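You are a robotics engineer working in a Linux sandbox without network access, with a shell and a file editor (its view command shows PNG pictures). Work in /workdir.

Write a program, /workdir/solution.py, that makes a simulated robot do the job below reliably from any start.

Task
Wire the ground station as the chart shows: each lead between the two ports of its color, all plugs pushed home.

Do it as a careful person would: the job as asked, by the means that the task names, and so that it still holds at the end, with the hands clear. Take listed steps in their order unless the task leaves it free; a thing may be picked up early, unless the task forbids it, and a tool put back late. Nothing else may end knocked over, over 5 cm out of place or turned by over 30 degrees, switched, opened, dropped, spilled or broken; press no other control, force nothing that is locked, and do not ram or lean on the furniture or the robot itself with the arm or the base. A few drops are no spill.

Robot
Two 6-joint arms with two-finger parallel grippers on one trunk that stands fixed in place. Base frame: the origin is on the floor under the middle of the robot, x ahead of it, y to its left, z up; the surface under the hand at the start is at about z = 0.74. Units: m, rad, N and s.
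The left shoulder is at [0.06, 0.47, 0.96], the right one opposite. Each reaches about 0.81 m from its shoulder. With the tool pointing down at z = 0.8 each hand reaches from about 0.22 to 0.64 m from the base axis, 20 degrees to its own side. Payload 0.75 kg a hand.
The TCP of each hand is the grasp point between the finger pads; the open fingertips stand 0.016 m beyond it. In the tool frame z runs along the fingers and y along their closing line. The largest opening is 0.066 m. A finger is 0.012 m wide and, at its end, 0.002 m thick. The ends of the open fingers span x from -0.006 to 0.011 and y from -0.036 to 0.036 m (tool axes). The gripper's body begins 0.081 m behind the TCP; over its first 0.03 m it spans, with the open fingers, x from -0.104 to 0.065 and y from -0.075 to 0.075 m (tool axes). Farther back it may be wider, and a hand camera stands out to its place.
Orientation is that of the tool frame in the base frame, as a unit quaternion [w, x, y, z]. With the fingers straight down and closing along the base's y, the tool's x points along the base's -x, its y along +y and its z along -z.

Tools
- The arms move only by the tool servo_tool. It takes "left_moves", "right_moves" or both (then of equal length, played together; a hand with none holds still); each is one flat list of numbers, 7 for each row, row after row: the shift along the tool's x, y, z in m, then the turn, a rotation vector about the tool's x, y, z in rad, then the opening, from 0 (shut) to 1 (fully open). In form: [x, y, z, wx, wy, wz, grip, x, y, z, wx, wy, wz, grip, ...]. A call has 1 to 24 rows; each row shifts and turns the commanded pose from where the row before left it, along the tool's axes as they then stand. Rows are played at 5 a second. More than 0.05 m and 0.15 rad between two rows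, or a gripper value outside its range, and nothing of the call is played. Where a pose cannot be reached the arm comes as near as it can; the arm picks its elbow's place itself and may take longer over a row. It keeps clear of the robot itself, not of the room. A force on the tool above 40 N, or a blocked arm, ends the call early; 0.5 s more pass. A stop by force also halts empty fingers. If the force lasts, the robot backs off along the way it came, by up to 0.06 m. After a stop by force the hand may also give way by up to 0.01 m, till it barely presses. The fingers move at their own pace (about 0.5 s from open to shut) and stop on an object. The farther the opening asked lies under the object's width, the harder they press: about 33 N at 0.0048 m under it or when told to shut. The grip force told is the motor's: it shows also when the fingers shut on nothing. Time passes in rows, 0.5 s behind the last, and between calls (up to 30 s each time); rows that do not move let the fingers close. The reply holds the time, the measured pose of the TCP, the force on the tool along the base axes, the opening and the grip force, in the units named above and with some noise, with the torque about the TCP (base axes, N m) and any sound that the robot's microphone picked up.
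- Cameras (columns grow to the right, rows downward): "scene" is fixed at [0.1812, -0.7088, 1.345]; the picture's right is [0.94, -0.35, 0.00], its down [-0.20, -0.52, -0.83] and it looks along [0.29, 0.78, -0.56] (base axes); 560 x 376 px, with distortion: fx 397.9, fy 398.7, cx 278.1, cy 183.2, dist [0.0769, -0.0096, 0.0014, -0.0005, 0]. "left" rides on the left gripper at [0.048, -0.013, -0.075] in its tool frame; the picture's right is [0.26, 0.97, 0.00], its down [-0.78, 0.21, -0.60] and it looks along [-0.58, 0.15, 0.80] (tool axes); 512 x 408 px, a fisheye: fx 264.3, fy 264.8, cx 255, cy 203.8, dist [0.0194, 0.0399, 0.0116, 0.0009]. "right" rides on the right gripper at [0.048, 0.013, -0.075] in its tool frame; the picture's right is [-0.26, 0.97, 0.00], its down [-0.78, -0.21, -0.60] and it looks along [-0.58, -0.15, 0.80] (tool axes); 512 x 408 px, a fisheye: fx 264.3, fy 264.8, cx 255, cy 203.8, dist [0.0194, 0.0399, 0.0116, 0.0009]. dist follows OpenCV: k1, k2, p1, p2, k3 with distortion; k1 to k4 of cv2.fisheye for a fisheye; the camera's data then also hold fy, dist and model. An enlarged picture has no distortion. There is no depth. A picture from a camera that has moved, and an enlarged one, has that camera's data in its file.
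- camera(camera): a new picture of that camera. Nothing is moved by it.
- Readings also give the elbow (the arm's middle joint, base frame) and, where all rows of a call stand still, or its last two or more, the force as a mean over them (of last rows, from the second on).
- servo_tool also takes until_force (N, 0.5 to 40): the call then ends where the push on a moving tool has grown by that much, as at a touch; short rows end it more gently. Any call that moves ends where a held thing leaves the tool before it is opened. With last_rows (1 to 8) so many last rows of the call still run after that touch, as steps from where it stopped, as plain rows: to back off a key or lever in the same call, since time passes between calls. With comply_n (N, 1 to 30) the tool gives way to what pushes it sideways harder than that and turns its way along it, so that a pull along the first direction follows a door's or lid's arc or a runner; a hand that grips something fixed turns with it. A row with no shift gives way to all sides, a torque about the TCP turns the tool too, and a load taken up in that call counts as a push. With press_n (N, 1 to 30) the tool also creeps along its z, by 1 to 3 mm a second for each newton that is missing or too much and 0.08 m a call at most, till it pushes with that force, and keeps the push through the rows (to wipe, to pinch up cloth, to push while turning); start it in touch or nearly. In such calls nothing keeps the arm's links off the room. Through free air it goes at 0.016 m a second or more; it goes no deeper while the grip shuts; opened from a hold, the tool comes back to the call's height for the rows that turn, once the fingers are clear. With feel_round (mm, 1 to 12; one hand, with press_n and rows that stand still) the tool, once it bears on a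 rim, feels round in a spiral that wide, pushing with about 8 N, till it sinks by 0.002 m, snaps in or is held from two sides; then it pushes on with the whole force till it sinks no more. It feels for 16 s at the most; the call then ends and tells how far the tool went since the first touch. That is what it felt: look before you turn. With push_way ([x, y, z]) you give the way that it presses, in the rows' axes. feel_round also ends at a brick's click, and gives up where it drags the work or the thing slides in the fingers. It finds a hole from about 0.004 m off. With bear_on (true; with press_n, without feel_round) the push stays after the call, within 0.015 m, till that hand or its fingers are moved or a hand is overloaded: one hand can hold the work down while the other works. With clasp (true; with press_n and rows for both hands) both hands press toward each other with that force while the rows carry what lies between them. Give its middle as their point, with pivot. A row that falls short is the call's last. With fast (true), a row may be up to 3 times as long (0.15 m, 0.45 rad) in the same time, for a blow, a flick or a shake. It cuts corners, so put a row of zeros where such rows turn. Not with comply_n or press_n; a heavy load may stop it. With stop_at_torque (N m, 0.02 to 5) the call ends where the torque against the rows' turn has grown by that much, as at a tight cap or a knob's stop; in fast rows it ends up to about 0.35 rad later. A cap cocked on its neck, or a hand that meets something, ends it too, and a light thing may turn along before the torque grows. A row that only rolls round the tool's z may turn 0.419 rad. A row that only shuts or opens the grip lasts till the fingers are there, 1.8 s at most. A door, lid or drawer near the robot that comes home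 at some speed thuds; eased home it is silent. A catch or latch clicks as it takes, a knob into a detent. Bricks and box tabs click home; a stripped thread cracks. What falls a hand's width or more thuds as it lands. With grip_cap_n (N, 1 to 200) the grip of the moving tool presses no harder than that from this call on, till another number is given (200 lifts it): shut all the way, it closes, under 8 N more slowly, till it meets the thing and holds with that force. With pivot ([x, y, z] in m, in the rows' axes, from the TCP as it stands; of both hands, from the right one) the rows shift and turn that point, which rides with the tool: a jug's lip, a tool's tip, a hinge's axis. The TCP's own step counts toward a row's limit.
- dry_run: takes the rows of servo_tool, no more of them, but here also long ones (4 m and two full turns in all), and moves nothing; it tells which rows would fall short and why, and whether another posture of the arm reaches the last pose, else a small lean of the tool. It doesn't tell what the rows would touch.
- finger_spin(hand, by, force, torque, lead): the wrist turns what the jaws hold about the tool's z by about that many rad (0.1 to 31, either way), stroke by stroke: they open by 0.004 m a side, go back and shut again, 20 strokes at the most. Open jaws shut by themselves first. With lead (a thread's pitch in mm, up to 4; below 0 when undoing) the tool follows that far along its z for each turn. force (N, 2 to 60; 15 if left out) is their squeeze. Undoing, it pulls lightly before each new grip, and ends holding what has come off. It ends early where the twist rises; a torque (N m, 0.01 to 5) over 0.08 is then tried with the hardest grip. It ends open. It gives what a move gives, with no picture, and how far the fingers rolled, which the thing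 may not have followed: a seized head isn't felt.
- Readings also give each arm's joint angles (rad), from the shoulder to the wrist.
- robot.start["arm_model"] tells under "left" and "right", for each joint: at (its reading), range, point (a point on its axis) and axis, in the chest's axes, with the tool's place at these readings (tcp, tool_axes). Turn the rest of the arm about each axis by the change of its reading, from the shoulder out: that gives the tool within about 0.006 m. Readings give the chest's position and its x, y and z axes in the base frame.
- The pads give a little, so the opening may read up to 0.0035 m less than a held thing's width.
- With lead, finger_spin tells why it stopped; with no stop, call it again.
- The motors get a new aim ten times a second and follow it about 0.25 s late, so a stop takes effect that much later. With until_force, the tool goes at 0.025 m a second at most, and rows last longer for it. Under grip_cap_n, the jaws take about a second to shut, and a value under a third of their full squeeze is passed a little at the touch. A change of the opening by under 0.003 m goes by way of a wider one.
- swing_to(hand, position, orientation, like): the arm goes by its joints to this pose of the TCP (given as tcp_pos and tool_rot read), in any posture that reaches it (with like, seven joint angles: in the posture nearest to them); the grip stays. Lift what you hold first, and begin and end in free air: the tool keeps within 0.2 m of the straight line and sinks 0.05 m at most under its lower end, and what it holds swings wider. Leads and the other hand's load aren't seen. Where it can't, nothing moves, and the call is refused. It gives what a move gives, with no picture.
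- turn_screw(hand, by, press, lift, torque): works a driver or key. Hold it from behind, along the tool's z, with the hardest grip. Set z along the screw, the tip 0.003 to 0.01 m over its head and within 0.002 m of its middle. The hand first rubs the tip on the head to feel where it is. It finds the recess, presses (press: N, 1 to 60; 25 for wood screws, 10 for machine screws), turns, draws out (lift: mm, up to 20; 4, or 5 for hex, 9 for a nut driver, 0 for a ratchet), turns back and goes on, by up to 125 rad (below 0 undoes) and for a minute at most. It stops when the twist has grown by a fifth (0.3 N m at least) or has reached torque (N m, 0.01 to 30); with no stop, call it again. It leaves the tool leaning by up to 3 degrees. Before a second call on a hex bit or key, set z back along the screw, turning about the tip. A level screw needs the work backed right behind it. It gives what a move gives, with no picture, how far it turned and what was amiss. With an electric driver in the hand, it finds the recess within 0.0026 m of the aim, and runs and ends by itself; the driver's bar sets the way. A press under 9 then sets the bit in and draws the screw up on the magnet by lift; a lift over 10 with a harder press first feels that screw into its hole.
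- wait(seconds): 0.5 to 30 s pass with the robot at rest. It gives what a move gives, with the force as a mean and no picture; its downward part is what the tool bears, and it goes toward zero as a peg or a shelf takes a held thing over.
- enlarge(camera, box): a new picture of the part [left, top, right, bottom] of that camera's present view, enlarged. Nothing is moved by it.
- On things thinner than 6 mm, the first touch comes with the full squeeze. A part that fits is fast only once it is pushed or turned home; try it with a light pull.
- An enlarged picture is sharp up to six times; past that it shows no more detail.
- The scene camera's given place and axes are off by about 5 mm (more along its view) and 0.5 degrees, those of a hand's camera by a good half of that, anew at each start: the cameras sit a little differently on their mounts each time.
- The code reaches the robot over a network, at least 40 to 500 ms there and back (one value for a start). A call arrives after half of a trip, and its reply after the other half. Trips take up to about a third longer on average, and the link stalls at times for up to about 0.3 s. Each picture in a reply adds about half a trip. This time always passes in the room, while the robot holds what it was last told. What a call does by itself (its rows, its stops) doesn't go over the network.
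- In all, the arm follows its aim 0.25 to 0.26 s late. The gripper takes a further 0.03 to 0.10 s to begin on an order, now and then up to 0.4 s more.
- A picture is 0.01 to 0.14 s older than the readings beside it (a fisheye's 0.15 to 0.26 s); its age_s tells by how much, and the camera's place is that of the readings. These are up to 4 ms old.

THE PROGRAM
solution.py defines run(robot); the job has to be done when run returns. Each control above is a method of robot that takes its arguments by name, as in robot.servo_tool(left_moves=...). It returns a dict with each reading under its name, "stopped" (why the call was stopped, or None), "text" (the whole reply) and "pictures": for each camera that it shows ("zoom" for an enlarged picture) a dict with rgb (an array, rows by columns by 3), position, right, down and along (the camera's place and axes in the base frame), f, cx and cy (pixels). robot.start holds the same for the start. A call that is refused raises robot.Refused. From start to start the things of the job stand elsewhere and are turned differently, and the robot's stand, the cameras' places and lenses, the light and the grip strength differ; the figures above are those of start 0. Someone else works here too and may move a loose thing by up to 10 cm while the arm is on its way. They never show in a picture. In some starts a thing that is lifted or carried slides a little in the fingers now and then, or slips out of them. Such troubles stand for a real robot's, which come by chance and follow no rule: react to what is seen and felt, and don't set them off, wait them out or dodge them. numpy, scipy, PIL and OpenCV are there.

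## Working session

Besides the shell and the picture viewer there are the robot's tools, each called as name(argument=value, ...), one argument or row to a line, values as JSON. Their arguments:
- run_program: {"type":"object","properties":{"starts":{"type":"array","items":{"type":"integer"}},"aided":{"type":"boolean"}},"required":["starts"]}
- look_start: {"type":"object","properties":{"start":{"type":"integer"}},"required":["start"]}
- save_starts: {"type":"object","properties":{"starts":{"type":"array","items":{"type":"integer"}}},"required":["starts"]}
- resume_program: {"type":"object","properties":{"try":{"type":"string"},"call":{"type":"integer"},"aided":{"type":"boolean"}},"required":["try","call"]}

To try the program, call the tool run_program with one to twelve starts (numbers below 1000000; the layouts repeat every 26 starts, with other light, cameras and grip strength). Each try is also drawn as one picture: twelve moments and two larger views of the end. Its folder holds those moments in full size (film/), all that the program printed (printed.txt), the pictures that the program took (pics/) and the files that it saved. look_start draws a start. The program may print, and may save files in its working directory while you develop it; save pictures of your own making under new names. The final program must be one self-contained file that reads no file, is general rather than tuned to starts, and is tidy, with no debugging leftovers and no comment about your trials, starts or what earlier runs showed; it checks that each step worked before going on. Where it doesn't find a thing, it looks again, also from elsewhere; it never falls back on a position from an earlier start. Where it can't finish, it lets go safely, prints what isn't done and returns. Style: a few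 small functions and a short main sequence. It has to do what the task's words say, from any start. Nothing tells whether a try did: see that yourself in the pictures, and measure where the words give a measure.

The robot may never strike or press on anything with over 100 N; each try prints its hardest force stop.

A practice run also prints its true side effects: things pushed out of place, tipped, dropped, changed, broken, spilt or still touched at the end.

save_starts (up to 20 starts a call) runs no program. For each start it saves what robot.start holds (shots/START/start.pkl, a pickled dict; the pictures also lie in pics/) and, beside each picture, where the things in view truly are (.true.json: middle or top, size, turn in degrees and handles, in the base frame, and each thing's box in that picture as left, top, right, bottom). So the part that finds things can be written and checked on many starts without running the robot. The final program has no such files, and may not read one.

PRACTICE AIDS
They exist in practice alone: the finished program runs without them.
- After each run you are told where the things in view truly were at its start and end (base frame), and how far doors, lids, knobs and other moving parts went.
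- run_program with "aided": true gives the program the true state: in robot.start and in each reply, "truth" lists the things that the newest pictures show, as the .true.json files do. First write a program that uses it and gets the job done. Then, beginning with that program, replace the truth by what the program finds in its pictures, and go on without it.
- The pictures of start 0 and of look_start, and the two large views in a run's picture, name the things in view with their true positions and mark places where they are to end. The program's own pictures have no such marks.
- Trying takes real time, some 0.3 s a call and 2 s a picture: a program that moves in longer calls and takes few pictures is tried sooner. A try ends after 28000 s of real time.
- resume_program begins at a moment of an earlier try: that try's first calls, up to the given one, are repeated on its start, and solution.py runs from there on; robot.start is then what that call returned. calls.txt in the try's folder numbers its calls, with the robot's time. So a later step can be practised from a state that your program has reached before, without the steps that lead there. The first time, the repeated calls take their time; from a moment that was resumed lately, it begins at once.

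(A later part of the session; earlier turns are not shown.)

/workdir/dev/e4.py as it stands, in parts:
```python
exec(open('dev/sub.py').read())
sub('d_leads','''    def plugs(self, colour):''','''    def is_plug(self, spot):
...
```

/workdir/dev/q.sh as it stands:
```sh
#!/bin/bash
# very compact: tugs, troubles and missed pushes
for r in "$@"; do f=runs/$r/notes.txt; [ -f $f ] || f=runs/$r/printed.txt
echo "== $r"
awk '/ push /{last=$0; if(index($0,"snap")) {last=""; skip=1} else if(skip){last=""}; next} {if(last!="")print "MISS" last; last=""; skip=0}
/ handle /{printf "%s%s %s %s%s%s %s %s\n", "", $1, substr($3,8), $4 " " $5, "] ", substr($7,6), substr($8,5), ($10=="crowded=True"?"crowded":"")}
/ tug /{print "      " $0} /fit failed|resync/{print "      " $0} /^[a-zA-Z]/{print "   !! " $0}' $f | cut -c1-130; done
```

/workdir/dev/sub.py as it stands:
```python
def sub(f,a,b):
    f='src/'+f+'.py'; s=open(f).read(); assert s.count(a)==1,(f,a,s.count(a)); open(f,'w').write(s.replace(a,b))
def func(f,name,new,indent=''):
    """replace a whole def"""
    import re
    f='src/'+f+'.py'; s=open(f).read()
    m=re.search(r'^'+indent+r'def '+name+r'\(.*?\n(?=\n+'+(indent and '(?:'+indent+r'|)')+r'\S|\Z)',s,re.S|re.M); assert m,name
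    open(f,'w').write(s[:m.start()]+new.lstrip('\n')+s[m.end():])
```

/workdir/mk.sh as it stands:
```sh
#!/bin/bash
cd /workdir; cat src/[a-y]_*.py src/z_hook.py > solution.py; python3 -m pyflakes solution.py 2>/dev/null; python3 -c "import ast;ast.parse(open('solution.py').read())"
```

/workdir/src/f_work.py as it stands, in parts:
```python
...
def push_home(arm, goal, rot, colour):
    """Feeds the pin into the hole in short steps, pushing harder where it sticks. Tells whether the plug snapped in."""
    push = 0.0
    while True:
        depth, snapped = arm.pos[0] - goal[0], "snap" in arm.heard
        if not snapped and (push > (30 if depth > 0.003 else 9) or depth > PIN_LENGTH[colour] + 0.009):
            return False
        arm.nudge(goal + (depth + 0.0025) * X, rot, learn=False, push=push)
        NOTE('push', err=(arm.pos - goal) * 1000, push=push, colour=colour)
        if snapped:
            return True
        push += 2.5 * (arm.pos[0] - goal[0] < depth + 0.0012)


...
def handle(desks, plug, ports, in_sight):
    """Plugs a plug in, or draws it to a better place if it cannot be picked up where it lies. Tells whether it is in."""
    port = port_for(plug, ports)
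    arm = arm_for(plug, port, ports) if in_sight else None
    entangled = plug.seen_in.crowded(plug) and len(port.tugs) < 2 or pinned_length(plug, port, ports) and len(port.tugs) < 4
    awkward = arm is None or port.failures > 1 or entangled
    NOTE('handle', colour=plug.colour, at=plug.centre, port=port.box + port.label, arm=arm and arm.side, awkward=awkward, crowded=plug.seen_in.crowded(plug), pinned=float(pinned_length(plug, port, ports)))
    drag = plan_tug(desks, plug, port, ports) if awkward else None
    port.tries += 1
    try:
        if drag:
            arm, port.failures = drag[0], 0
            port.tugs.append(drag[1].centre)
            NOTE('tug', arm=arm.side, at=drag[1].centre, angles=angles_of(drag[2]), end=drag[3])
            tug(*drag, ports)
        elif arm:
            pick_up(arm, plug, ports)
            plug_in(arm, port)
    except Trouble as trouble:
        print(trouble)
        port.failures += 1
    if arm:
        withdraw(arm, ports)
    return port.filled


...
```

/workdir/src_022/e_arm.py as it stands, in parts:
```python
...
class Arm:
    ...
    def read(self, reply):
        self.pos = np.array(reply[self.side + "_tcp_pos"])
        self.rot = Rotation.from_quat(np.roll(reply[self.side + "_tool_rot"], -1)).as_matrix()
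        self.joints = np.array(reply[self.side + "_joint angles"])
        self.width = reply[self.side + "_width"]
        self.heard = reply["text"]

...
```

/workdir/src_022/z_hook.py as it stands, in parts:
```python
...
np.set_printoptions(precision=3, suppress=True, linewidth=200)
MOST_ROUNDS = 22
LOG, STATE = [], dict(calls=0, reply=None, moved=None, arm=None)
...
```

```bash
cd /workdir; for s in 4 20; do grep -v " down \| fit \| box \| tips\| mount\| line " runs/023_start$s/notes.txt | cut -c1-175; echo; done
```

```text
 108 handle colour=red at=[0.440 0.332 0.747] port=RECEIVERDC arm=left awkward=0.00 crowded=False pinned=0.00
 126  shut at=[-1.3 -3.3 1.1] slant=0.00 w=10.90
 144 before err=[-2.1 1.4 -0.1] F[-2.3 0.8 1.5] w10.9  true [0.503, 0.272, 0.781] -95.0 88
 145 push err=[0.5 -0.1 0.2] push=0.00 F[-2.3 1.0 0.4] w10.9  true [0.505, 0.27, 0.781] -95.0 89
 146 push err=[2.8 -0.1 -0.3] push=0.00 F[-3.4 1.3 1.2] w10.9  true [0.508, 0.27, 0.781] -95.0 89
 147 push err=[4.0 -0.3 0.1] push=0.00 F[-5.4 2.5 1.0] w10.9  true [0.509, 0.27, 0.781] -96.0 88
 148 push err=[5.4 -0.0 -0.1] push=2.50 F[-7.0 2.0 2.2] w10.9  true [0.51, 0.27, 0.781] -96.0 89
 149 push err=[5.9 0.1 -0.2] push=2.50 F[-6.5 1.8 3.7] w10.9  true [0.511, 0.27, 0.781] -96.0 89
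 150 push err=[7.0 0.3 -0.1] push=5.00 F[-8.9 3.1 2.1] w10.9  true [0.511, 0.27, 0.781] -96.0 88
 151 push err=[8.9 0.2 -0.2] push=7.50 F[-9.8 2.8 2.0] w10.9  true [0.514, 0.27, 0.78] -96.0 89
 152 push err=[10.8 0.2 -0.5] push=7.50 F[-10.6 3.1 2.2] w10.9 snap true [0.515, 0.27, 0.78] -95.0 89
 153 push err=[12.0 -0.0 -0.3] push=7.50 F[-11.7 3.0 1.7] w10.9  true [0.517, 0.27, 0.78] -95.0 89
 155 push pulled=[-0.1 0.0 0.0] F[-1.1 0.4 3.9] w10.9  true [0.517, 0.27, 0.78] -95.0 89
 156 push pulled=[-0.1 0.0 0.0] F[0.3 0.5 4.2] w10.9  true [0.517, 0.27, 0.78] -95.0 89
 157 push pulled=[-0.2 0.0 0.0] F[1.4 -0.1 3.8] w10.9  true [0.517, 0.27, 0.78] -94.0 89
 158 push pulled=[-0.3 0.1 0.0] F[3.9 -0.7 0.8] w10.9  true [0.517, 0.27, 0.78] -94.0 89
 159 push pulled=[-0.4 0.1 -0.1] F[5.4 -1.2 1.1] w10.9  true [0.517, 0.27, 0.78] -94.0 89
 160 push pulled=[-0.4 0.2 -0.1] F[8.8 -2.0 -0.9] w10.9  true [0.517, 0.27, 0.78] -93.0 89
 161 push pulled=[-0.5 0.2 0.0] F[9.3 -3.0 -2.1] w10.9  true [0.517, 0.27, 0.78] -93.0 89
 162 push pulled=[-0.8 0.3 0.1] F[9.7 -3.8 -1.5] w10.9  true [0.516, 0.27, 0.78] -93.0 89
 163 push pulled=[-2.0 0.4 -0.2] F[10.0 -4.4 -2.5] w10.9  true [0.515, 0.27, 0.78] -93.0 89
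 164 push pulled=[-2.3 0.4 -0.2] F[10.4 -3.1 -1.2] w10.9  true [0.515, 0.27, 0.78] -93.0 89
 165 push pulled=[-3.4 0.3 0.0] F[10.9 -2.9 -3.0] w10.9  true [0.514, 0.27, 0.78] -93.0 89
 170 seated port=RECEIVERDC off=[0.4 -0.6 -0.7]
 170 label score=0.90 rise=[0.0 -0.6 1.0]
 175 again w=10.90
 176 push err=[6.1 0.0 0.2] push=0.00 F[-4.5 3.0 2.2] w10.9  true [0.514, 0.27, 0.78] -90.0 90
 177 push err=[7.4 -0.1 -0.1] push=2.50 F[-8.3 1.8 3.3] w10.9  true [0.515, 0.27, 0.78] -88.0 90
 178 push err=[7.7 0.1 0.0] push=2.50 F[-9.4 3.0 5.2] w10.9  true [0.515, 0.27, 0.78] -90.0 90
 179 push err=[9.3 0.2 -0.2] push=5.00 F[-11.4 3.6 4.9] w10.9  true [0.517, 0.27, 0.78] -89.0 90
 180 push err=[9.4 0.2 -0.1] push=5.00 F[-11.1 3.9 4.4] w10.9  true [0.517, 0.27, 0.78] -90.0 90
 181 push err=[9.6 0.2 -0.2] push=7.50 F[-15.7 4.1 5.4] w10.9  true [0.517, 0.27, 0.78] -90.0 90
 182 push err=[9.7 0.1 -0.3] push=10.00 F[-21.7 5.1 7.5] w10.9  true [0.517, 0.27, 0.78] -89.0 90
 183 push err=[9.7 0.1 -0.4] push=12.50 F[-21.6 4.4 9.2] w10.9  true [0.517, 0.27, 0.78] -89.0 90
 184 push err=[9.8 0.2 -0.4] push=15.00 F[-23.6 4.5 8.8] w10.9  true [0.517, 0.27, 0.78] -89.0 90
 185 push err=[9.8 0.3 -0.4] push=17.50 F[-27.1 6.3 9.5] w10.9  true [0.517, 0.27, 0.78] -90.0 90
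 186 push err=[9.8 0.2 -0.6] push=20.00 F[-31.5 6.0 8.2] w10.9  true [0.517, 0.27, 0.78] -88.0 91
 187 push err=[9.8 0.3 -0.7] push=22.50 F[-31.4 6.5 10.2] w10.9  true [0.517, 0.27, 0.78] -88.0 91
 188 push err=[9.9 0.3 -0.8] push=25.00 F[-35.7 8.3 11.3] w10.9  true [0.517, 0.27, 0.78] -88.0 91
 189 push err=[10.0 0.3 -0.9] push=27.50 F[-37.6 8.5 11.1] w10.9  true [0.517, 0.27, 0.78] -87.0 91
 190 push err=[11.2 0.3 -0.8] push=30.00 F[-35.7 7.7 8.4] w10.9  true [0.517, 0.27, 0.78] -88.0 91
 191 push err=[11.3 0.3 -0.9] push=30.00 F[-36.7 7.6 10.2] w10.9  true [0.517, 0.27, 0.78] -88.0 91
 196 seated port=RECEIVERDC off=[-2.3 -0.8 -0.0]
 196 label score=0.93 rise=[0.0 0.2 -0.6]
 224 handle colour=yellow at=[0.420 -0.164 0.747] port=RECORDERIN arm=right awkward=0.00 crowded=False pinned=0.00
 245  shut at=[1.2 -0.7 1.7] slant=0.00 w=10.90
 262 before err=[-1.8 -0.3 -0.4] F[-2.7 -2.4 0.7] w10.9  true [0.503, -0.041, 0.78] -94.0 89
 263 push err=[0.3 0.8 0.3] push=0.00 F[-2.9 -2.6 0.8] w10.9  true [0.505, -0.04, 0.781] -94.0 89
 264 push err=[2.3 0.1 0.1] push=0.00 F[-1.7 -2.3 0.6] w10.9  true [0.507, -0.04, 0.78] -94.0 89
 265 push err=[3.1 0.3 -0.1] push=0.00 F[-4.0 -2.9 0.8] w10.9  true [0.508, -0.04, 0.78] -95.0 89
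 266 push err=[4.7 0.6 -0.3] push=2.50 F[-5.3 -2.6 1.0] w10.9  true [0.51, -0.04, 0.78] -93.0 89
 267 push err=[6.4 0.4 -0.2] push=2.50 F[-5.3 -4.5 0.7] w10.9  true [0.511, -0.04, 0.78] -93.0 89
 268 push err=[7.5 0.3 -0.3] push=2.50 F[-6.7 -4.6 1.5] w10.9  true [0.512, -0.04, 0.78] -94.0 89
 269 push err=[9.1 0.7 -0.1] push=5.00 F[-9.2 -5.3 2.5] w10.9  true [0.514, -0.04, 0.78] -93.0 89
 270 push err=[9.6 0.8 -0.2] push=5.00 F[-11.3 -7.9 3.3] w10.9  true [0.514, -0.04, 0.78] -93.0 89
 271 push err=[11.2 0.7 -0.5] push=7.50 F[-9.5 -6.1 2.1] w10.9  true [0.516, -0.04, 0.78] -91.0 90
 272 push err=[12.5 0.6 -0.4] push=7.50 F[-11.2 -7.3 1.7] w10.9 snap true [0.518, -0.04, 0.78] -91.0 90
 273 push err=[14.0 0.7 -0.7] push=7.50 F[-11.1 -6.9 1.2] w10.9  true [0.519, -0.04, 0.78] -90.0 90
 275 push pulled=[0.0 0.0 0.0] F[-1.6 0.2 0.7] w10.9  true [0.519, -0.04, 0.78] -91.0 90
 276 push pulled=[0.0 0.0 0.0] F[-0.8 -0.5 1.5] w10.9  true [0.519, -0.04, 0.78] -91.0 90
 277 push pulled=[0.1 0.0 -0.2] F[-0.5 1.4 3.7] w10.9  true [0.519, -0.04, 0.78] -89.0 90
 278 push pulled=[0.0 -0.1 -0.2] F[1.4 1.5 3.7] w10.9  true [0.519, -0.04, 0.78] -89.0 90
 279 push pulled=[-0.1 -0.2 -0.2] F[3.1 1.9 2.4] w10.9  true [0.519, -0.04, 0.78] -88.0 90
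 280 push pulled=[-0.1 -0.2 -0.3] F[1.8 2.8 3.7] w10.9  true [0.519, -0.04, 0.78] -87.0 90
 281 push pulled=[-0.1 -0.3 -0.3] F[5.8 4.0 2.6] w10.9  true [0.519, -0.04, 0.78] -86.0 91
 282 push pulled=[-0.2 -0.4 -0.3] F[6.8 5.4 1.4] w10.9  true [0.519, -0.04, 0.78] -86.0 91
 283 push pulled=[-0.3 -0.5 -0.3] F[10.9 7.6 -0.4] w10.9  true [0.519, -0.04, 0.78] -85.0 91
 284 push pulled=[-0.3 -0.6 -0.3] F[10.9 8.7 -0.2] w10.9  true [0.519, -0.04, 0.78] -85.0 91
 285 push pulled=[-1.5 -0.9 -0.2] F[10.2 8.5 -0.6] w10.9  true [0.517, -0.04, 0.78] -85.0 91
 286 push pulled=[-1.6 -0.9 -0.1] F[10.2 7.1 -0.5] w10.9  true [0.517, -0.04, 0.78] -85.0 91
 287 push pulled=[-3.2 -0.8 -0.2] F[10.3 8.1 -1.8] w10.9  true [0.516, -0.04, 0.78] -84.0 91
 288 push pulled=[-5.6 -0.8 -0.2] F[6.7 4.0 0.8] w10.9  true [0.513, -0.04, 0.78] -86.0 90
 293 seated port=RECORDERIN off=[-2.0 -1.2 -4.2]
 293 label score=0.82 rise=[0.0 -0.4 4.0]
 302 again w=10.90
 303 push err=[7.0 0.6 0.0] push=0.00 F[-8.5 -7.3 4.5] w10.9  true [0.513, -0.04, 0.779] -79.0 92
 304 push err=[8.0 0.4 -0.3] push=2.50 F[-8.9 -6.7 2.6] w10.9  true [0.514, -0.04, 0.779] -79.0 92
 305 push err=[8.9 0.7 -0.2] push=5.00 F[-13.8 -9.0 3.9] w10.9  true [0.515, -0.04, 0.779] -79.0 92
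 306 push err=[10.7 0.7 -0.3] push=7.50 F[-10.7 -4.9 1.7] w10.9  true [0.517, -0.04, 0.779] -76.0 92
 307 push err=[11.1 0.6 -0.3] push=7.50 F[-12.7 -6.6 3.7] w10.9  true [0.517, -0.04, 0.779] -77.0 92
 308 push err=[12.3 0.8 -0.1] push=10.00 F[-12.0 -6.6 2.0] w10.9  true [0.518, -0.04, 0.779] -77.0 92
 309 push err=[13.2 1.3 -0.3] push=12.50 F[-19.6 -10.8 5.4] w10.9  true [0.519, -0.04, 0.779] -77.0 92
 310 push err=[13.4 1.7 -0.4] push=15.00 F[-25.4 -12.8 6.8] w10.9  true [0.519, -0.04, 0.779] -78.0 92
 311 push err=[13.2 1.8 -0.5] push=17.50 F[-19.0 -5.6 2.5] w10.9  true [0.519, -0.04, 0.779] -78.0 92
 312 push err=[13.1 1.8 -0.7] push=20.00 F[-22.0 -5.6 3.8] w10.9  true [0.519, -0.04, 0.779] -77.0 92
 313 push err=[13.0 2.1 -0.7] push=22.50 F[-27.4 -10.4 -4.6] w10.9  true [0.519, -0.04, 0.779] -78.0 92
 314 push err=[13.1 2.2 -0.6] push=25.00 F[-27.2 -10.0 -1.8] w10.9  true [0.519, -0.04, 0.779] -78.0 92
 315 push err=[13.2 2.3 -0.7] push=27.50 F[-29.5 -7.6 3.4] w10.9  true [0.519, -0.04, 0.779] -77.0 92
 316 push err=[13.1 2.5 -0.1] push=30.00 F[-31.1 -14.4 -4.9] w10.9  true [0.519, -0.04, 0.779] -79.0 92
 321 seated port=RECORDERIN off=[-0.9 -2.1 -0.1]
 321 label score=0.90 rise=[0.0 0.2 0.0]
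 349 handle colour=red at=[0.378 -0.154 0.746] port=POWERA arm=None awkward=True crowded=False pinned=0.00
 349 plan cost=0.12 n=927
 349 tug arm=right at=[0.358 -0.097 0.746] angles=[114.4 0.0 30.0] end=[0.340 -0.040 0.746]
 372  shut at=[0.5 -2.2 -2.7] slant=0.00 w=2.80
 374 dragged w=2.80
 384 seated port=RECEIVERDC off=[-2.0 -0.7 -0.3]
 384 label score=0.94 rise=[0.0 0.2 -0.6]
 392 seated port=RECORDERIN off=[0.2 -3.1 -0.1]
 392 label score=0.90 rise=[0.0 0.2 0.0]
 420 handle colour=red at=[0.364 -0.105 0.747] port=POWERA arm=left awkward=0.00 crowded=False pinned=0.00
 444  shut at=[2.8 1.1 2.0] slant=0.00 w=10.90
 458 before err=[-0.9 1.1 0.1] F[-1.9 1.9 1.2] w10.9  true [0.504, 0.116, 0.78] 88.0 89
 459 push err=[2.2 -0.5 0.0] push=0.00 F[-8.1 8.6 3.9] w10.9  true [0.507, 0.115, 0.78] 88.0 89
 460 push err=[4.5 0.1 0.0] push=0.00 F[-5.9 4.9 2.7] w10.9  true [0.509, 0.115, 0.78] 88.0 89
 461 push err=[5.0 0.4 -0.3] push=0.00 F[-8.0 6.0 2.9] w10.9  true [0.51, 0.115, 0.78] 88.0 89
 462 push err=[6.2 0.2 -0.2] push=2.50 F[-9.2 6.1 4.7] w10.9  true [0.511, 0.115, 0.78] 88.0 89
 463 push err=[6.7 0.2 -0.2] push=2.50 F[-9.8 6.1 4.4] w10.9  true [0.512, 0.115, 0.78] 88.0 89
 464 push err=[7.0 0.2 0.0] push=5.00 F[-11.5 6.7 3.9] w10.9  true [0.512, 0.115, 0.78] 88.0 89
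 465 push err=[8.6 0.1 -0.1] push=7.50 F[-11.0 5.8 2.7] w10.9  true [0.514, 0.115, 0.78] 88.0 89
 466 push err=[10.0 0.5 -0.1] push=7.50 F[-10.2 5.2 2.7] w10.9  true [0.515, 0.115, 0.78] 88.0 89
 467 push err=[11.8 0.3 -0.2] push=7.50 F[-14.5 7.0 4.1] w10.9 snap true [0.517, 0.115, 0.78] 88.0 89
 468 push err=[11.9 0.3 -0.2] push=7.50 F[-15.5 7.2 4.3] w10.9  true [0.517, 0.115, 0.78] 88.0 89
 470 push pulled=[0.0 0.0 0.0] F[-0.3 0.5 3.9] w10.9  true [0.517, 0.115, 0.78] 88.0 89
 471 push pulled=[0.0 0.1 0.0] F[-0.5 0.0 3.9] w10.9  true [0.517, 0.115, 0.78] 88.0 89
 472 push pulled=[-0.1 0.1 0.0] F[1.1 -1.4 3.0] w10.9  true [0.517, 0.115, 0.78] 88.0 89
 473 push pulled=[-0.2 0.2 -0.1] F[4.3 -2.2 1.4] w10.9  true [0.517, 0.115, 0.78] 88.0 90
 474 push pulled=[-0.3 0.2 0.0] F[4.2 -2.2 0.8] w10.9  true [0.517, 0.115, 0.78] 88.0 90
 475 push pulled=[-0.3 0.3 -0.1] F[5.8 -3.4 1.0] w10.9  true [0.517, 0.115, 0.78] 89.0 90
 476 push pulled=[-0.4 0.3 -0.1] F[7.2 -4.4 -0.1] w10.9  true [0.517, 0.115, 0.78] 89.0 90
 477 push pulled=[-0.5 0.4 -0.1] F[9.6 -6.6 -0.6] w10.9  true [0.517, 0.115, 0.78] 89.0 90
 478 push pulled=[-0.6 0.4 -0.1] F[10.9 -7.2 -1.3] w10.9  true [0.516, 0.115, 0.78] 89.0 90
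 479 push pulled=[-0.9 0.4 -0.1] F[10.8 -6.8 -1.4] w10.9  true [0.516, 0.115, 0.78] 89.0 90
 480 push pulled=[-2.4 0.6 0.1] F[10.8 -7.3 -2.3] w10.9  true [0.515, 0.115, 0.78] 89.0 90
 481 push pulled=[-2.6 0.6 0.1] F[10.5 -7.2 -2.2] w10.9  true [0.514, 0.115, 0.78] 89.0 90
 482 push pulled=[-4.0 0.7 -0.2] F[10.4 -7.6 -1.4] w10.9  true [0.513, 0.115, 0.78] 89.0 90
 487 seated port=POWERA off=[-5.0 -0.6 -1.3]
 487 label score=0.92 rise=[0.0 -0.0 1.2]
 493 again w=10.90
 494 push err=[6.3 -0.1 0.1] push=0.00 F[-8.0 6.1 5.6] w10.9  true [0.513, 0.115, 0.78] 90.0 90
 495 push err=[6.9 -0.4 0.3] push=2.50 F[-10.7 7.7 6.3] w10.9  true [0.514, 0.115, 0.78] 90.0 90
 496 push err=[8.0 -0.1 0.2] push=5.00 F[-8.4 4.5 4.3] w10.9  true [0.515, 0.115, 0.78] 90.0 90
 497 push err=[9.5 0.1 0.1] push=7.50 F[-10.2 4.9 3.1] w10.9  true [0.516, 0.115, 0.78] 91.0 90
 498 push err=[10.0 0.0 0.0] push=7.50 F[-15.8 6.9 4.4] w10.9  true [0.517, 0.115, 0.78] 90.0 90
 499 push err=[10.0 0.0 0.0] push=10.00 F[-18.8 8.5 6.7] w10.9  true [0.517, 0.115, 0.78] 90.0 90
 500 push err=[10.1 -0.1 -0.1] push=12.50 F[-20.4 9.6 6.2] w10.9  true [0.517, 0.115, 0.78] 90.0 90
 501 push err=[10.1 -0.2 -0.2] push=15.00 F[-24.8 10.3 6.9] w10.9  true [0.517, 0.115, 0.78] 91.0 91
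 502 push err=[10.2 -0.2 -0.3] push=17.50 F[-27.0 11.6 7.4] w10.9  true [0.517, 0.115, 0.78] 90.0 91
 503 push err=[10.2 -0.3 -0.3] push=20.00 F[-30.4 11.6 5.9] w10.9  true [0.517, 0.115, 0.78] 91.0 91
 504 push err=[10.2 -0.3 -0.3] push=22.50 F[-32.2 11.9 4.1] w10.9  true [0.517, 0.115, 0.78] 91.0 91
 505 push err=[10.3 -0.4 -0.3] push=25.00 F[-33.3 11.9 3.3] w10.9  true [0.517, 0.115, 0.78] 91.0 91
the left arm did not get through: stopped in row 1 (left hand): the force on the tool passed its limit at 40 N (the readings are from after the stop); the commanded pose is no
 516 seated port=RECEIVERDC off=[-1.8 -0.9 -0.3]
 516 label score=0.94 rise=[0.0 0.2 -0.6]
 521 seated port=POWERA off=None
 524 seated port=POWERA off=None
 527 seated port=POWERA off=None
 535 seated port=RECORDERIN off=[0.5 -3.4 0.1]
 535 label score=0.90 rise=[0.0 0.2 0.0]
Not pushed home: RECEIVER AV, POWER A, POWER B, RECORDER OUT, MONITOR DC, MONITOR AV

 104 handle colour=red at=[0.519 0.431 0.747] port=RECEIVERDC arm=None awkward=True crowded=False pinned=0.00
 104 plan cost=0.34 n=492
 104 tug arm=left at=[0.499 0.340 0.746] angles=[44.7 0.0 30.0] end=[0.340 0.280 0.747]
 124  shut at=[0.4 1.5 1.8] slant=-30.00 w=2.70
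 126 dragged w=2.70
 156 handle colour=red at=[0.409 0.347 0.747] port=RECEIVERDC arm=left awkward=0.00 crowded=False pinned=0.00
 176  shut at=[1.2 0.1 1.0] slant=0.00 w=11.00
 190 before err=[-2.2 -1.2 -1.2] F[-2.3 0.8 0.2] w11.0  true [0.503, 0.368, 0.78] 80.0 88
 191 push err=[1.1 0.7 0.5] push=0.00 F[-0.4 0.0 -2.3] w11.0  true [0.506, 0.37, 0.781] 80.0 88
 192 push err=[3.8 0.3 1.1] push=0.00 F[-3.5 1.1 3.7] w11.0  true [0.509, 0.37, 0.782] 60.0 86
 193 push err=[5.1 0.2 1.3] push=0.00 F[-7.9 1.0 5.1] w11.0  true [0.51, 0.369, 0.782] 62.0 86
 194 push err=[5.6 0.2 1.3] push=0.00 F[-6.5 0.9 4.7] w11.0  true [0.511, 0.369, 0.782] 62.0 86
 195 push err=[6.8 0.4 1.0] push=2.50 F[-10.5 1.2 4.6] w11.0  true [0.512, 0.37, 0.782] 60.0 86
 196 push err=[7.7 0.4 1.1] push=5.00 F[-13.0 1.8 6.4] w11.0  true [0.513, 0.37, 0.782] 61.0 86
 197 push err=[9.3 0.4 0.8] push=7.50 F[-11.8 1.1 3.8] w11.0  true [0.514, 0.37, 0.781] 60.0 86
 198 push err=[10.9 0.3 0.8] push=7.50 F[-10.9 1.8 3.3] w11.0 snap true [0.516, 0.37, 0.781] 60.0 86
 199 push err=[11.6 0.4 0.6] push=7.50 F[-14.2 2.3 3.9] w11.0  true [0.516, 0.37, 0.781] 61.0 86
 201 push pulled=[0.0 0.0 0.1] F[-0.2 0.6 -2.1] w11.0  true [0.516, 0.37, 0.781] 61.0 86
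 202 push pulled=[0.0 -0.1 0.1] F[0.3 -0.2 -3.6] w11.0  true [0.516, 0.37, 0.781] 61.0 86
 203 push pulled=[0.0 0.1 0.1] F[2.5 0.8 1.4] w11.0  true [0.516, 0.37, 0.781] 60.0 86
 204 push pulled=[0.0 0.0 0.1] F[4.0 -0.3 -1.8] w11.0  true [0.516, 0.37, 0.781] 60.0 86
 205 push pulled=[-0.1 0.0 0.1] F[4.9 0.4 -1.8] w11.0  true [0.516, 0.37, 0.781] 60.0 86
 206 push pulled=[-0.2 0.1 0.1] F[8.1 0.4 -2.5] w11.0  true [0.516, 0.37, 0.781] 61.0 86
 207 push pulled=[-0.2 0.1 0.1] F[9.2 -0.5 -3.5] w11.0  true [0.516, 0.37, 0.781] 61.0 86
 208 push pulled=[-0.4 0.1 0.3] F[11.8 -0.7 -3.8] w11.0  true [0.516, 0.37, 0.781] 62.0 86
 209 push pulled=[-0.8 0.1 0.3] F[11.9 -1.4 -3.5] w11.0  true [0.516, 0.37, 0.781] 62.0 86
 210 push pulled=[-1.8 0.0 0.5] F[11.9 -0.3 -4.8] w11.0  true [0.515, 0.37, 0.781] 63.0 86
 211 push pulled=[-2.8 0.2 0.6] F[11.7 -1.3 -5.0] w11.0  true [0.514, 0.37, 0.782] 62.0 86
 212 push pulled=[-3.5 0.0 0.4] F[10.9 -1.2 -4.0] w11.0  true [0.513, 0.37, 0.782] 63.0 86
 217 seated port=RECEIVERDC off=[-0.3 1.4 -1.3]
 217 label score=0.86 rise=[-0.0 -0.8 1.4]
 227 again w=11.00
 228 push err=[6.3 -0.3 -0.2] push=0.00 F[-10.5 0.5 4.9] w11.0  true [0.513, 0.37, 0.781] 73.0 88
 229 push err=[7.2 -0.5 -0.5] push=2.50 F[-9.9 1.9 5.0] w11.0  true [0.514, 0.37, 0.781] 78.0 88
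 230 push err=[7.9 -0.5 -0.5] push=5.00 F[-10.9 1.9 3.9] w11.0  true [0.514, 0.37, 0.781] 78.0 88
 231 push err=[8.9 -0.6 -0.7] push=7.50 F[-9.9 0.8 3.4] w11.0  true [0.516, 0.37, 0.78] 80.0 89
 232 push err=[10.2 -0.6 -0.8] push=10.00 F[-16.1 1.4 4.0] w11.0  true [0.517, 0.37, 0.78] 81.0 89
 233 push err=[10.3 -0.7 -0.9] push=10.00 F[-16.3 1.7 5.2] w11.0  true [0.517, 0.37, 0.78] 82.0 89
 234 push err=[10.4 -0.6 -1.0] push=12.50 F[-19.1 2.1 4.5] w11.0  true [0.517, 0.37, 0.78] 83.0 89
 235 push err=[10.5 -0.7 -1.2] push=15.00 F[-22.6 0.7 3.1] w11.0  true [0.517, 0.37, 0.78] 86.0 90
 236 push err=[10.8 -0.8 -1.2] push=17.50 F[-25.6 2.2 3.8] w11.0  true [0.517, 0.37, 0.78] 90.0 90
 237 push err=[11.8 -0.6 -1.7] push=20.00 F[-24.2 2.5 4.7] w11.2  true [0.517, 0.37, 0.78] 90.0 90
 238 push err=[11.9 -0.5 -1.7] push=22.50 F[-25.3 2.7 5.4] w11.0  true [0.517, 0.37, 0.78] 90.0 90
 239 push err=[13.8 -0.6 -1.3] push=25.00 F[-25.1 1.4 1.7] w11.0  true [0.517, 0.37, 0.78] 89.0 90
 240 push err=[14.2 -0.6 -1.4] push=25.00 F[-26.6 1.7 3.8] w11.2  true [0.517, 0.37, 0.78] 89.0 90
 241 push err=[14.9 -0.7 -1.6] push=27.50 F[-27.9 5.0 3.4] w11.2  true [0.517, 0.37, 0.78] 90.0 90
 242 push err=[16.4 -0.8 -1.4] push=30.00 F[-27.4 3.8 2.1] w11.2  true [0.517, 0.37, 0.78] 90.0 90
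 243 push err=[18.2 -0.5 -1.4] push=30.00 F[-30.6 4.4 4.0] w11.0  true [0.517, 0.371, 0.78] 83.0 89
 244 push err=[18.5 -0.6 -1.6] push=30.00 F[-37.3 4.1 8.0] w11.0  true [0.517, 0.37, 0.78] 86.0 90
 249 seated port=RECEIVERDC off=[-7.8 2.2 1.5]
 249 label score=0.90 rise=[-0.0 0.2 -0.4]
 277 handle colour=red at=[0.461 -0.043 0.747] port=POWERA arm=left awkward=0.00 crowded=False pinned=0.00
 300  shut at=[-1.2 2.9 1.7] slant=9.99 w=11.00
 317 before err=[-2.0 -0.5 0.1] F[-2.5 1.0 1.4] w11.0  true [0.503, 0.215, 0.78] -92.0 89
 318 push err=[0.0 -0.1 -0.2] push=0.00 F[-1.8 1.3 1.1] w11.0  true [0.505, 0.215, 0.78] -92.0 89
 319 push err=[2.3 0.1 -0.4] push=0.00 F[-2.9 -0.3 -0.5] w11.0  true [0.508, 0.215, 0.78] -91.0 90
 320 push err=[3.5 -0.1 -0.2] push=0.00 F[-3.9 2.2 2.3] w11.0  true [0.509, 0.215, 0.78] -91.0 90
 321 push err=[4.9 0.1 -0.2] push=2.50 F[-7.2 2.9 3.2] w11.0  true [0.51, 0.215, 0.78] -91.0 90
 322 push err=[5.0 0.1 -0.2] push=2.50 F[-6.0 2.9 1.9] w11.0  true [0.51, 0.215, 0.78] -91.0 90
 323 push err=[6.2 0.2 -0.4] push=5.00 F[-9.5 2.9 2.8] w11.0  true [0.511, 0.215, 0.78] -91.0 90
 324 push err=[6.5 0.3 -0.4] push=7.50 F[-9.6 2.8 0.6] w11.0  true [0.512, 0.215, 0.78] -92.0 90
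 325 push err=[8.3 0.2 -0.5] push=10.00 F[-9.5 2.6 1.1] w11.0  true [0.514, 0.215, 0.78] -91.0 90
 326 push err=[9.9 0.3 -0.5] push=10.00 F[-10.3 2.0 1.0] w11.0  true [0.515, 0.215, 0.78] -91.0 90
 327 push err=[11.4 0.2 -0.4] push=10.00 F[-12.0 3.7 3.6] w11.0 snap true [0.517, 0.215, 0.78] -91.0 90
 328 push err=[11.6 0.1 -0.4] push=10.00 F[-16.6 3.8 3.1] w11.0  true [0.517, 0.215, 0.78] -91.0 90
 330 push pulled=[0.0 0.0 0.0] F[2.2 -0.7 -2.0] w11.0  true [0.517, 0.215, 0.78] -91.0 90
 331 push pulled=[0.0 0.0 0.0] F[2.6 -1.0 -1.6] w11.0  true [0.517, 0.215, 0.78] -91.0 90
 332 push pulled=[0.0 -0.1 0.0] F[2.4 -1.9 -3.7] w11.0  true [0.517, 0.215, 0.78] -91.0 90
 333 push pulled=[0.0 0.0 -0.1] F[4.2 -2.7 -0.8] w11.0  true [0.517, 0.215, 0.78] -91.0 90
 334 push pulled=[-0.1 0.0 -0.1] F[5.6 -1.7 -1.4] w11.0  true [0.517, 0.215, 0.78] -91.0 90
 335 push pulled=[-0.1 0.0 -0.2] F[5.7 -3.0 0.1] w11.0  true [0.517, 0.215, 0.78] -90.0 90
 336 push pulled=[-0.2 0.1 -0.2] F[8.4 -3.2 -1.6] w11.0  true [0.517, 0.215, 0.78] -90.0 90
 337 push pulled=[-0.3 0.1 -0.2] F[9.7 -4.4 -2.2] w11.0  true [0.517, 0.215, 0.78] -90.0 90
 338 push pulled=[-1.0 0.1 -0.4] F[10.2 -5.2 -3.2] w11.0  true [0.516, 0.215, 0.78] -90.0 90
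 339 push pulled=[-1.9 0.2 -0.4] F[9.8 -4.6 -3.4] w11.0  true [0.515, 0.215, 0.78] -90.0 90
 340 push pulled=[-3.0 0.2 -0.2] F[10.2 -5.3 -3.6] w11.0  true [0.514, 0.215, 0.78] -90.0 90
 341 push pulled=[-4.0 0.2 -0.3] F[10.7 -5.5 -3.6] w11.0  true [0.513, 0.215, 0.78] -90.0 90
 342 push pulled=[-5.7 0.2 -0.3] F[6.1 -1.9 -0.3] w11.0  true [0.511, 0.215, 0.78] -90.0 90
 347 seated port=POWERA off=[1.1 0.5 -3.7]
 347 label score=0.92 rise=[-0.0 0.0 3.8]
 361 again w=11.00
 362 push err=[6.2 -0.3 0.0] push=0.00 F[-6.2 0.4 3.5] w11.0  true [0.51, 0.215, 0.778] -77.0 96
 363 push err=[6.6 -0.3 0.0] push=2.50 F[-7.2 1.6 2.5] w11.0  true [0.511, 0.215, 0.778] -77.0 96
 364 push err=[7.0 -0.2 0.1] push=5.00 F[-10.5 3.3 4.4] w11.0  true [0.511, 0.215, 0.778] -77.0 96
 365 push err=[7.5 -0.2 0.0] push=7.50 F[-11.7 3.3 3.0] w11.0  true [0.512, 0.216, 0.778] -77.0 96
 366 push err=[8.1 0.0 -0.1] push=10.00 F[-14.1 3.1 2.3] w11.0  true [0.512, 0.216, 0.778] -77.0 96
 367 push err=[9.5 -0.3 -0.3] push=12.50 F[-15.2 3.6 3.4] w11.0  true [0.514, 0.216, 0.778] -76.0 97
 368 push err=[9.8 -0.3 -0.2] push=12.50 F[-14.7 4.4 2.5] w11.0  true [0.514, 0.216, 0.778] -77.0 97
 369 push err=[12.1 0.0 0.2] push=15.00 F[-15.9 2.6 2.0] w11.0  true [0.516, 0.216, 0.778] -76.0 97
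 370 push err=[12.2 -0.1 0.1] push=15.00 F[-17.9 4.7 4.4] w11.0  true [0.516, 0.216, 0.778] -76.0 97
 371 push err=[12.5 -0.2 0.1] push=17.50 F[-23.1 7.0 6.9] w11.0  true [0.516, 0.215, 0.778] -76.0 97
 372 push err=[12.5 -0.5 -0.3] push=20.00 F[-25.8 5.1 7.0] w11.0  true [0.516, 0.215, 0.778] -76.0 97
 373 push err=[12.7 -0.6 -0.3] push=22.50 F[-26.0 7.4 5.9] w11.0  true [0.516, 0.215, 0.778] -75.0 97
 374 push err=[13.7 -0.3 -0.4] push=25.00 F[-25.9 7.4 5.4] w11.0  true [0.516, 0.215, 0.778] -75.0 97
 375 push err=[15.0 -0.4 -0.5] push=27.50 F[-26.3 6.7 4.9] w11.4  true [0.516, 0.216, 0.778] -76.0 97
 376 push err=[16.4 -0.6 -0.6] push=27.50 F[-27.1 4.5 4.4] w11.2  true [0.516, 0.216, 0.778] -78.0 96
 377 push err=[20.2 -0.7 -0.1] push=27.50 F[-27.4 7.0 4.1] w11.0  true [0.517, 0.216, 0.78] -89.0 91
 382 seated port=POWERA off=[-6.3 2.6 2.4]
 382 label score=0.89 rise=[0.0 0.2 -0.8]
 410 handle colour=yellow at=[0.458 0.394 0.746] port=RECEIVERAV arm=None awkward=True crowded=True pinned=0.00
 410 plan cost=0.14 n=894
 410 tug arm=left at=[0.445 0.343 0.746] angles=[76.6 0.0 30.0] end=[0.380 0.280 0.746]
 427  shut at=[0.2 0.9 1.8] slant=0.00 w=3.00
 429 dragged w=3.00
 439 seated port=RECEIVERDC off=[-7.9 1.9 1.3]
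 439 label score=0.89 rise=[-0.0 0.2 -0.4]
 444 seated port=POWERA off=[-5.7 2.7 2.3]
 444 label score=0.90 rise=[0.0 0.2 -0.8]
 452 seated port=RECEIVERDC off=[-7.8 1.9 1.6]
 452 label score=0.89 rise=[-0.0 0.2 -0.4]
 457 seated port=POWERA off=[-6.1 2.6 2.4]
 457 label score=0.90 rise=[0.0 0.2 -0.8]
Not pushed home: RECEIVER AV, POWER B, RECORDER IN, RECORDER OUT, MONITOR DC, MONITOR AV
```

```bash
cd /workdir; cat runs/02[012]_*/notes.txt runs/02[01]_*/printed.txt | grep " push .*snap" | sed 's/.*push=\([0-9.]*\).*/\1/' | sort -n | uniq -c;  cat runs/02[012]_*/notes.txt runs/02[01]_*/printed.txt | grep -A1 " push .*snap" | grep -v "snap\|--" | sed 's/.*true \[\([0-9.]*\),.*/\1/' | sort | uniq -c; cat runs/02[012]_*/notes.txt runs/02[01]_*/printed.txt | grep " push " | sed 's/.*push=\([0-9.]*\).*/\1/' | sort -n | uniq -c
```

```text
      1 2.50
      4 5.00
     58 7.50
     81 10.00
     24 12.50
      7 15.00
      2 0.516
     86 0.517
     87 0.519
    662 0.00
    350 2.50
    310 5.00
    342 7.50
    243 10.00
     78 12.50
     20 15.00
      4 17.50
      4 20.00
      4 22.50
      3 25.00
      2 27.50
      3 30.00
```

```bash
cd /workdir; python3 - <<'E'
exec(open('dev/sub.py').read())
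sub('f_work','(30 if depth > 0.003 else 9)','(18 if depth > 0.003 else 9)')
sub('z_hook','MOST_ROUNDS = 22','MOST_ROUNDS = 26')
sub('f_work','awkward=awkward,','awkward=bool(awkward),')
E
sed -i 's/(\$10=="crowded=True"?"crowded":"")/($10=="crowded=True"?"crowded":"") ($11=="pinned=0.00"?"":" " $11)/; s/fit failed|resync/fit failed|resync| again /' dev/q.sh; ./mk.sh
```

```text
(no output)
```

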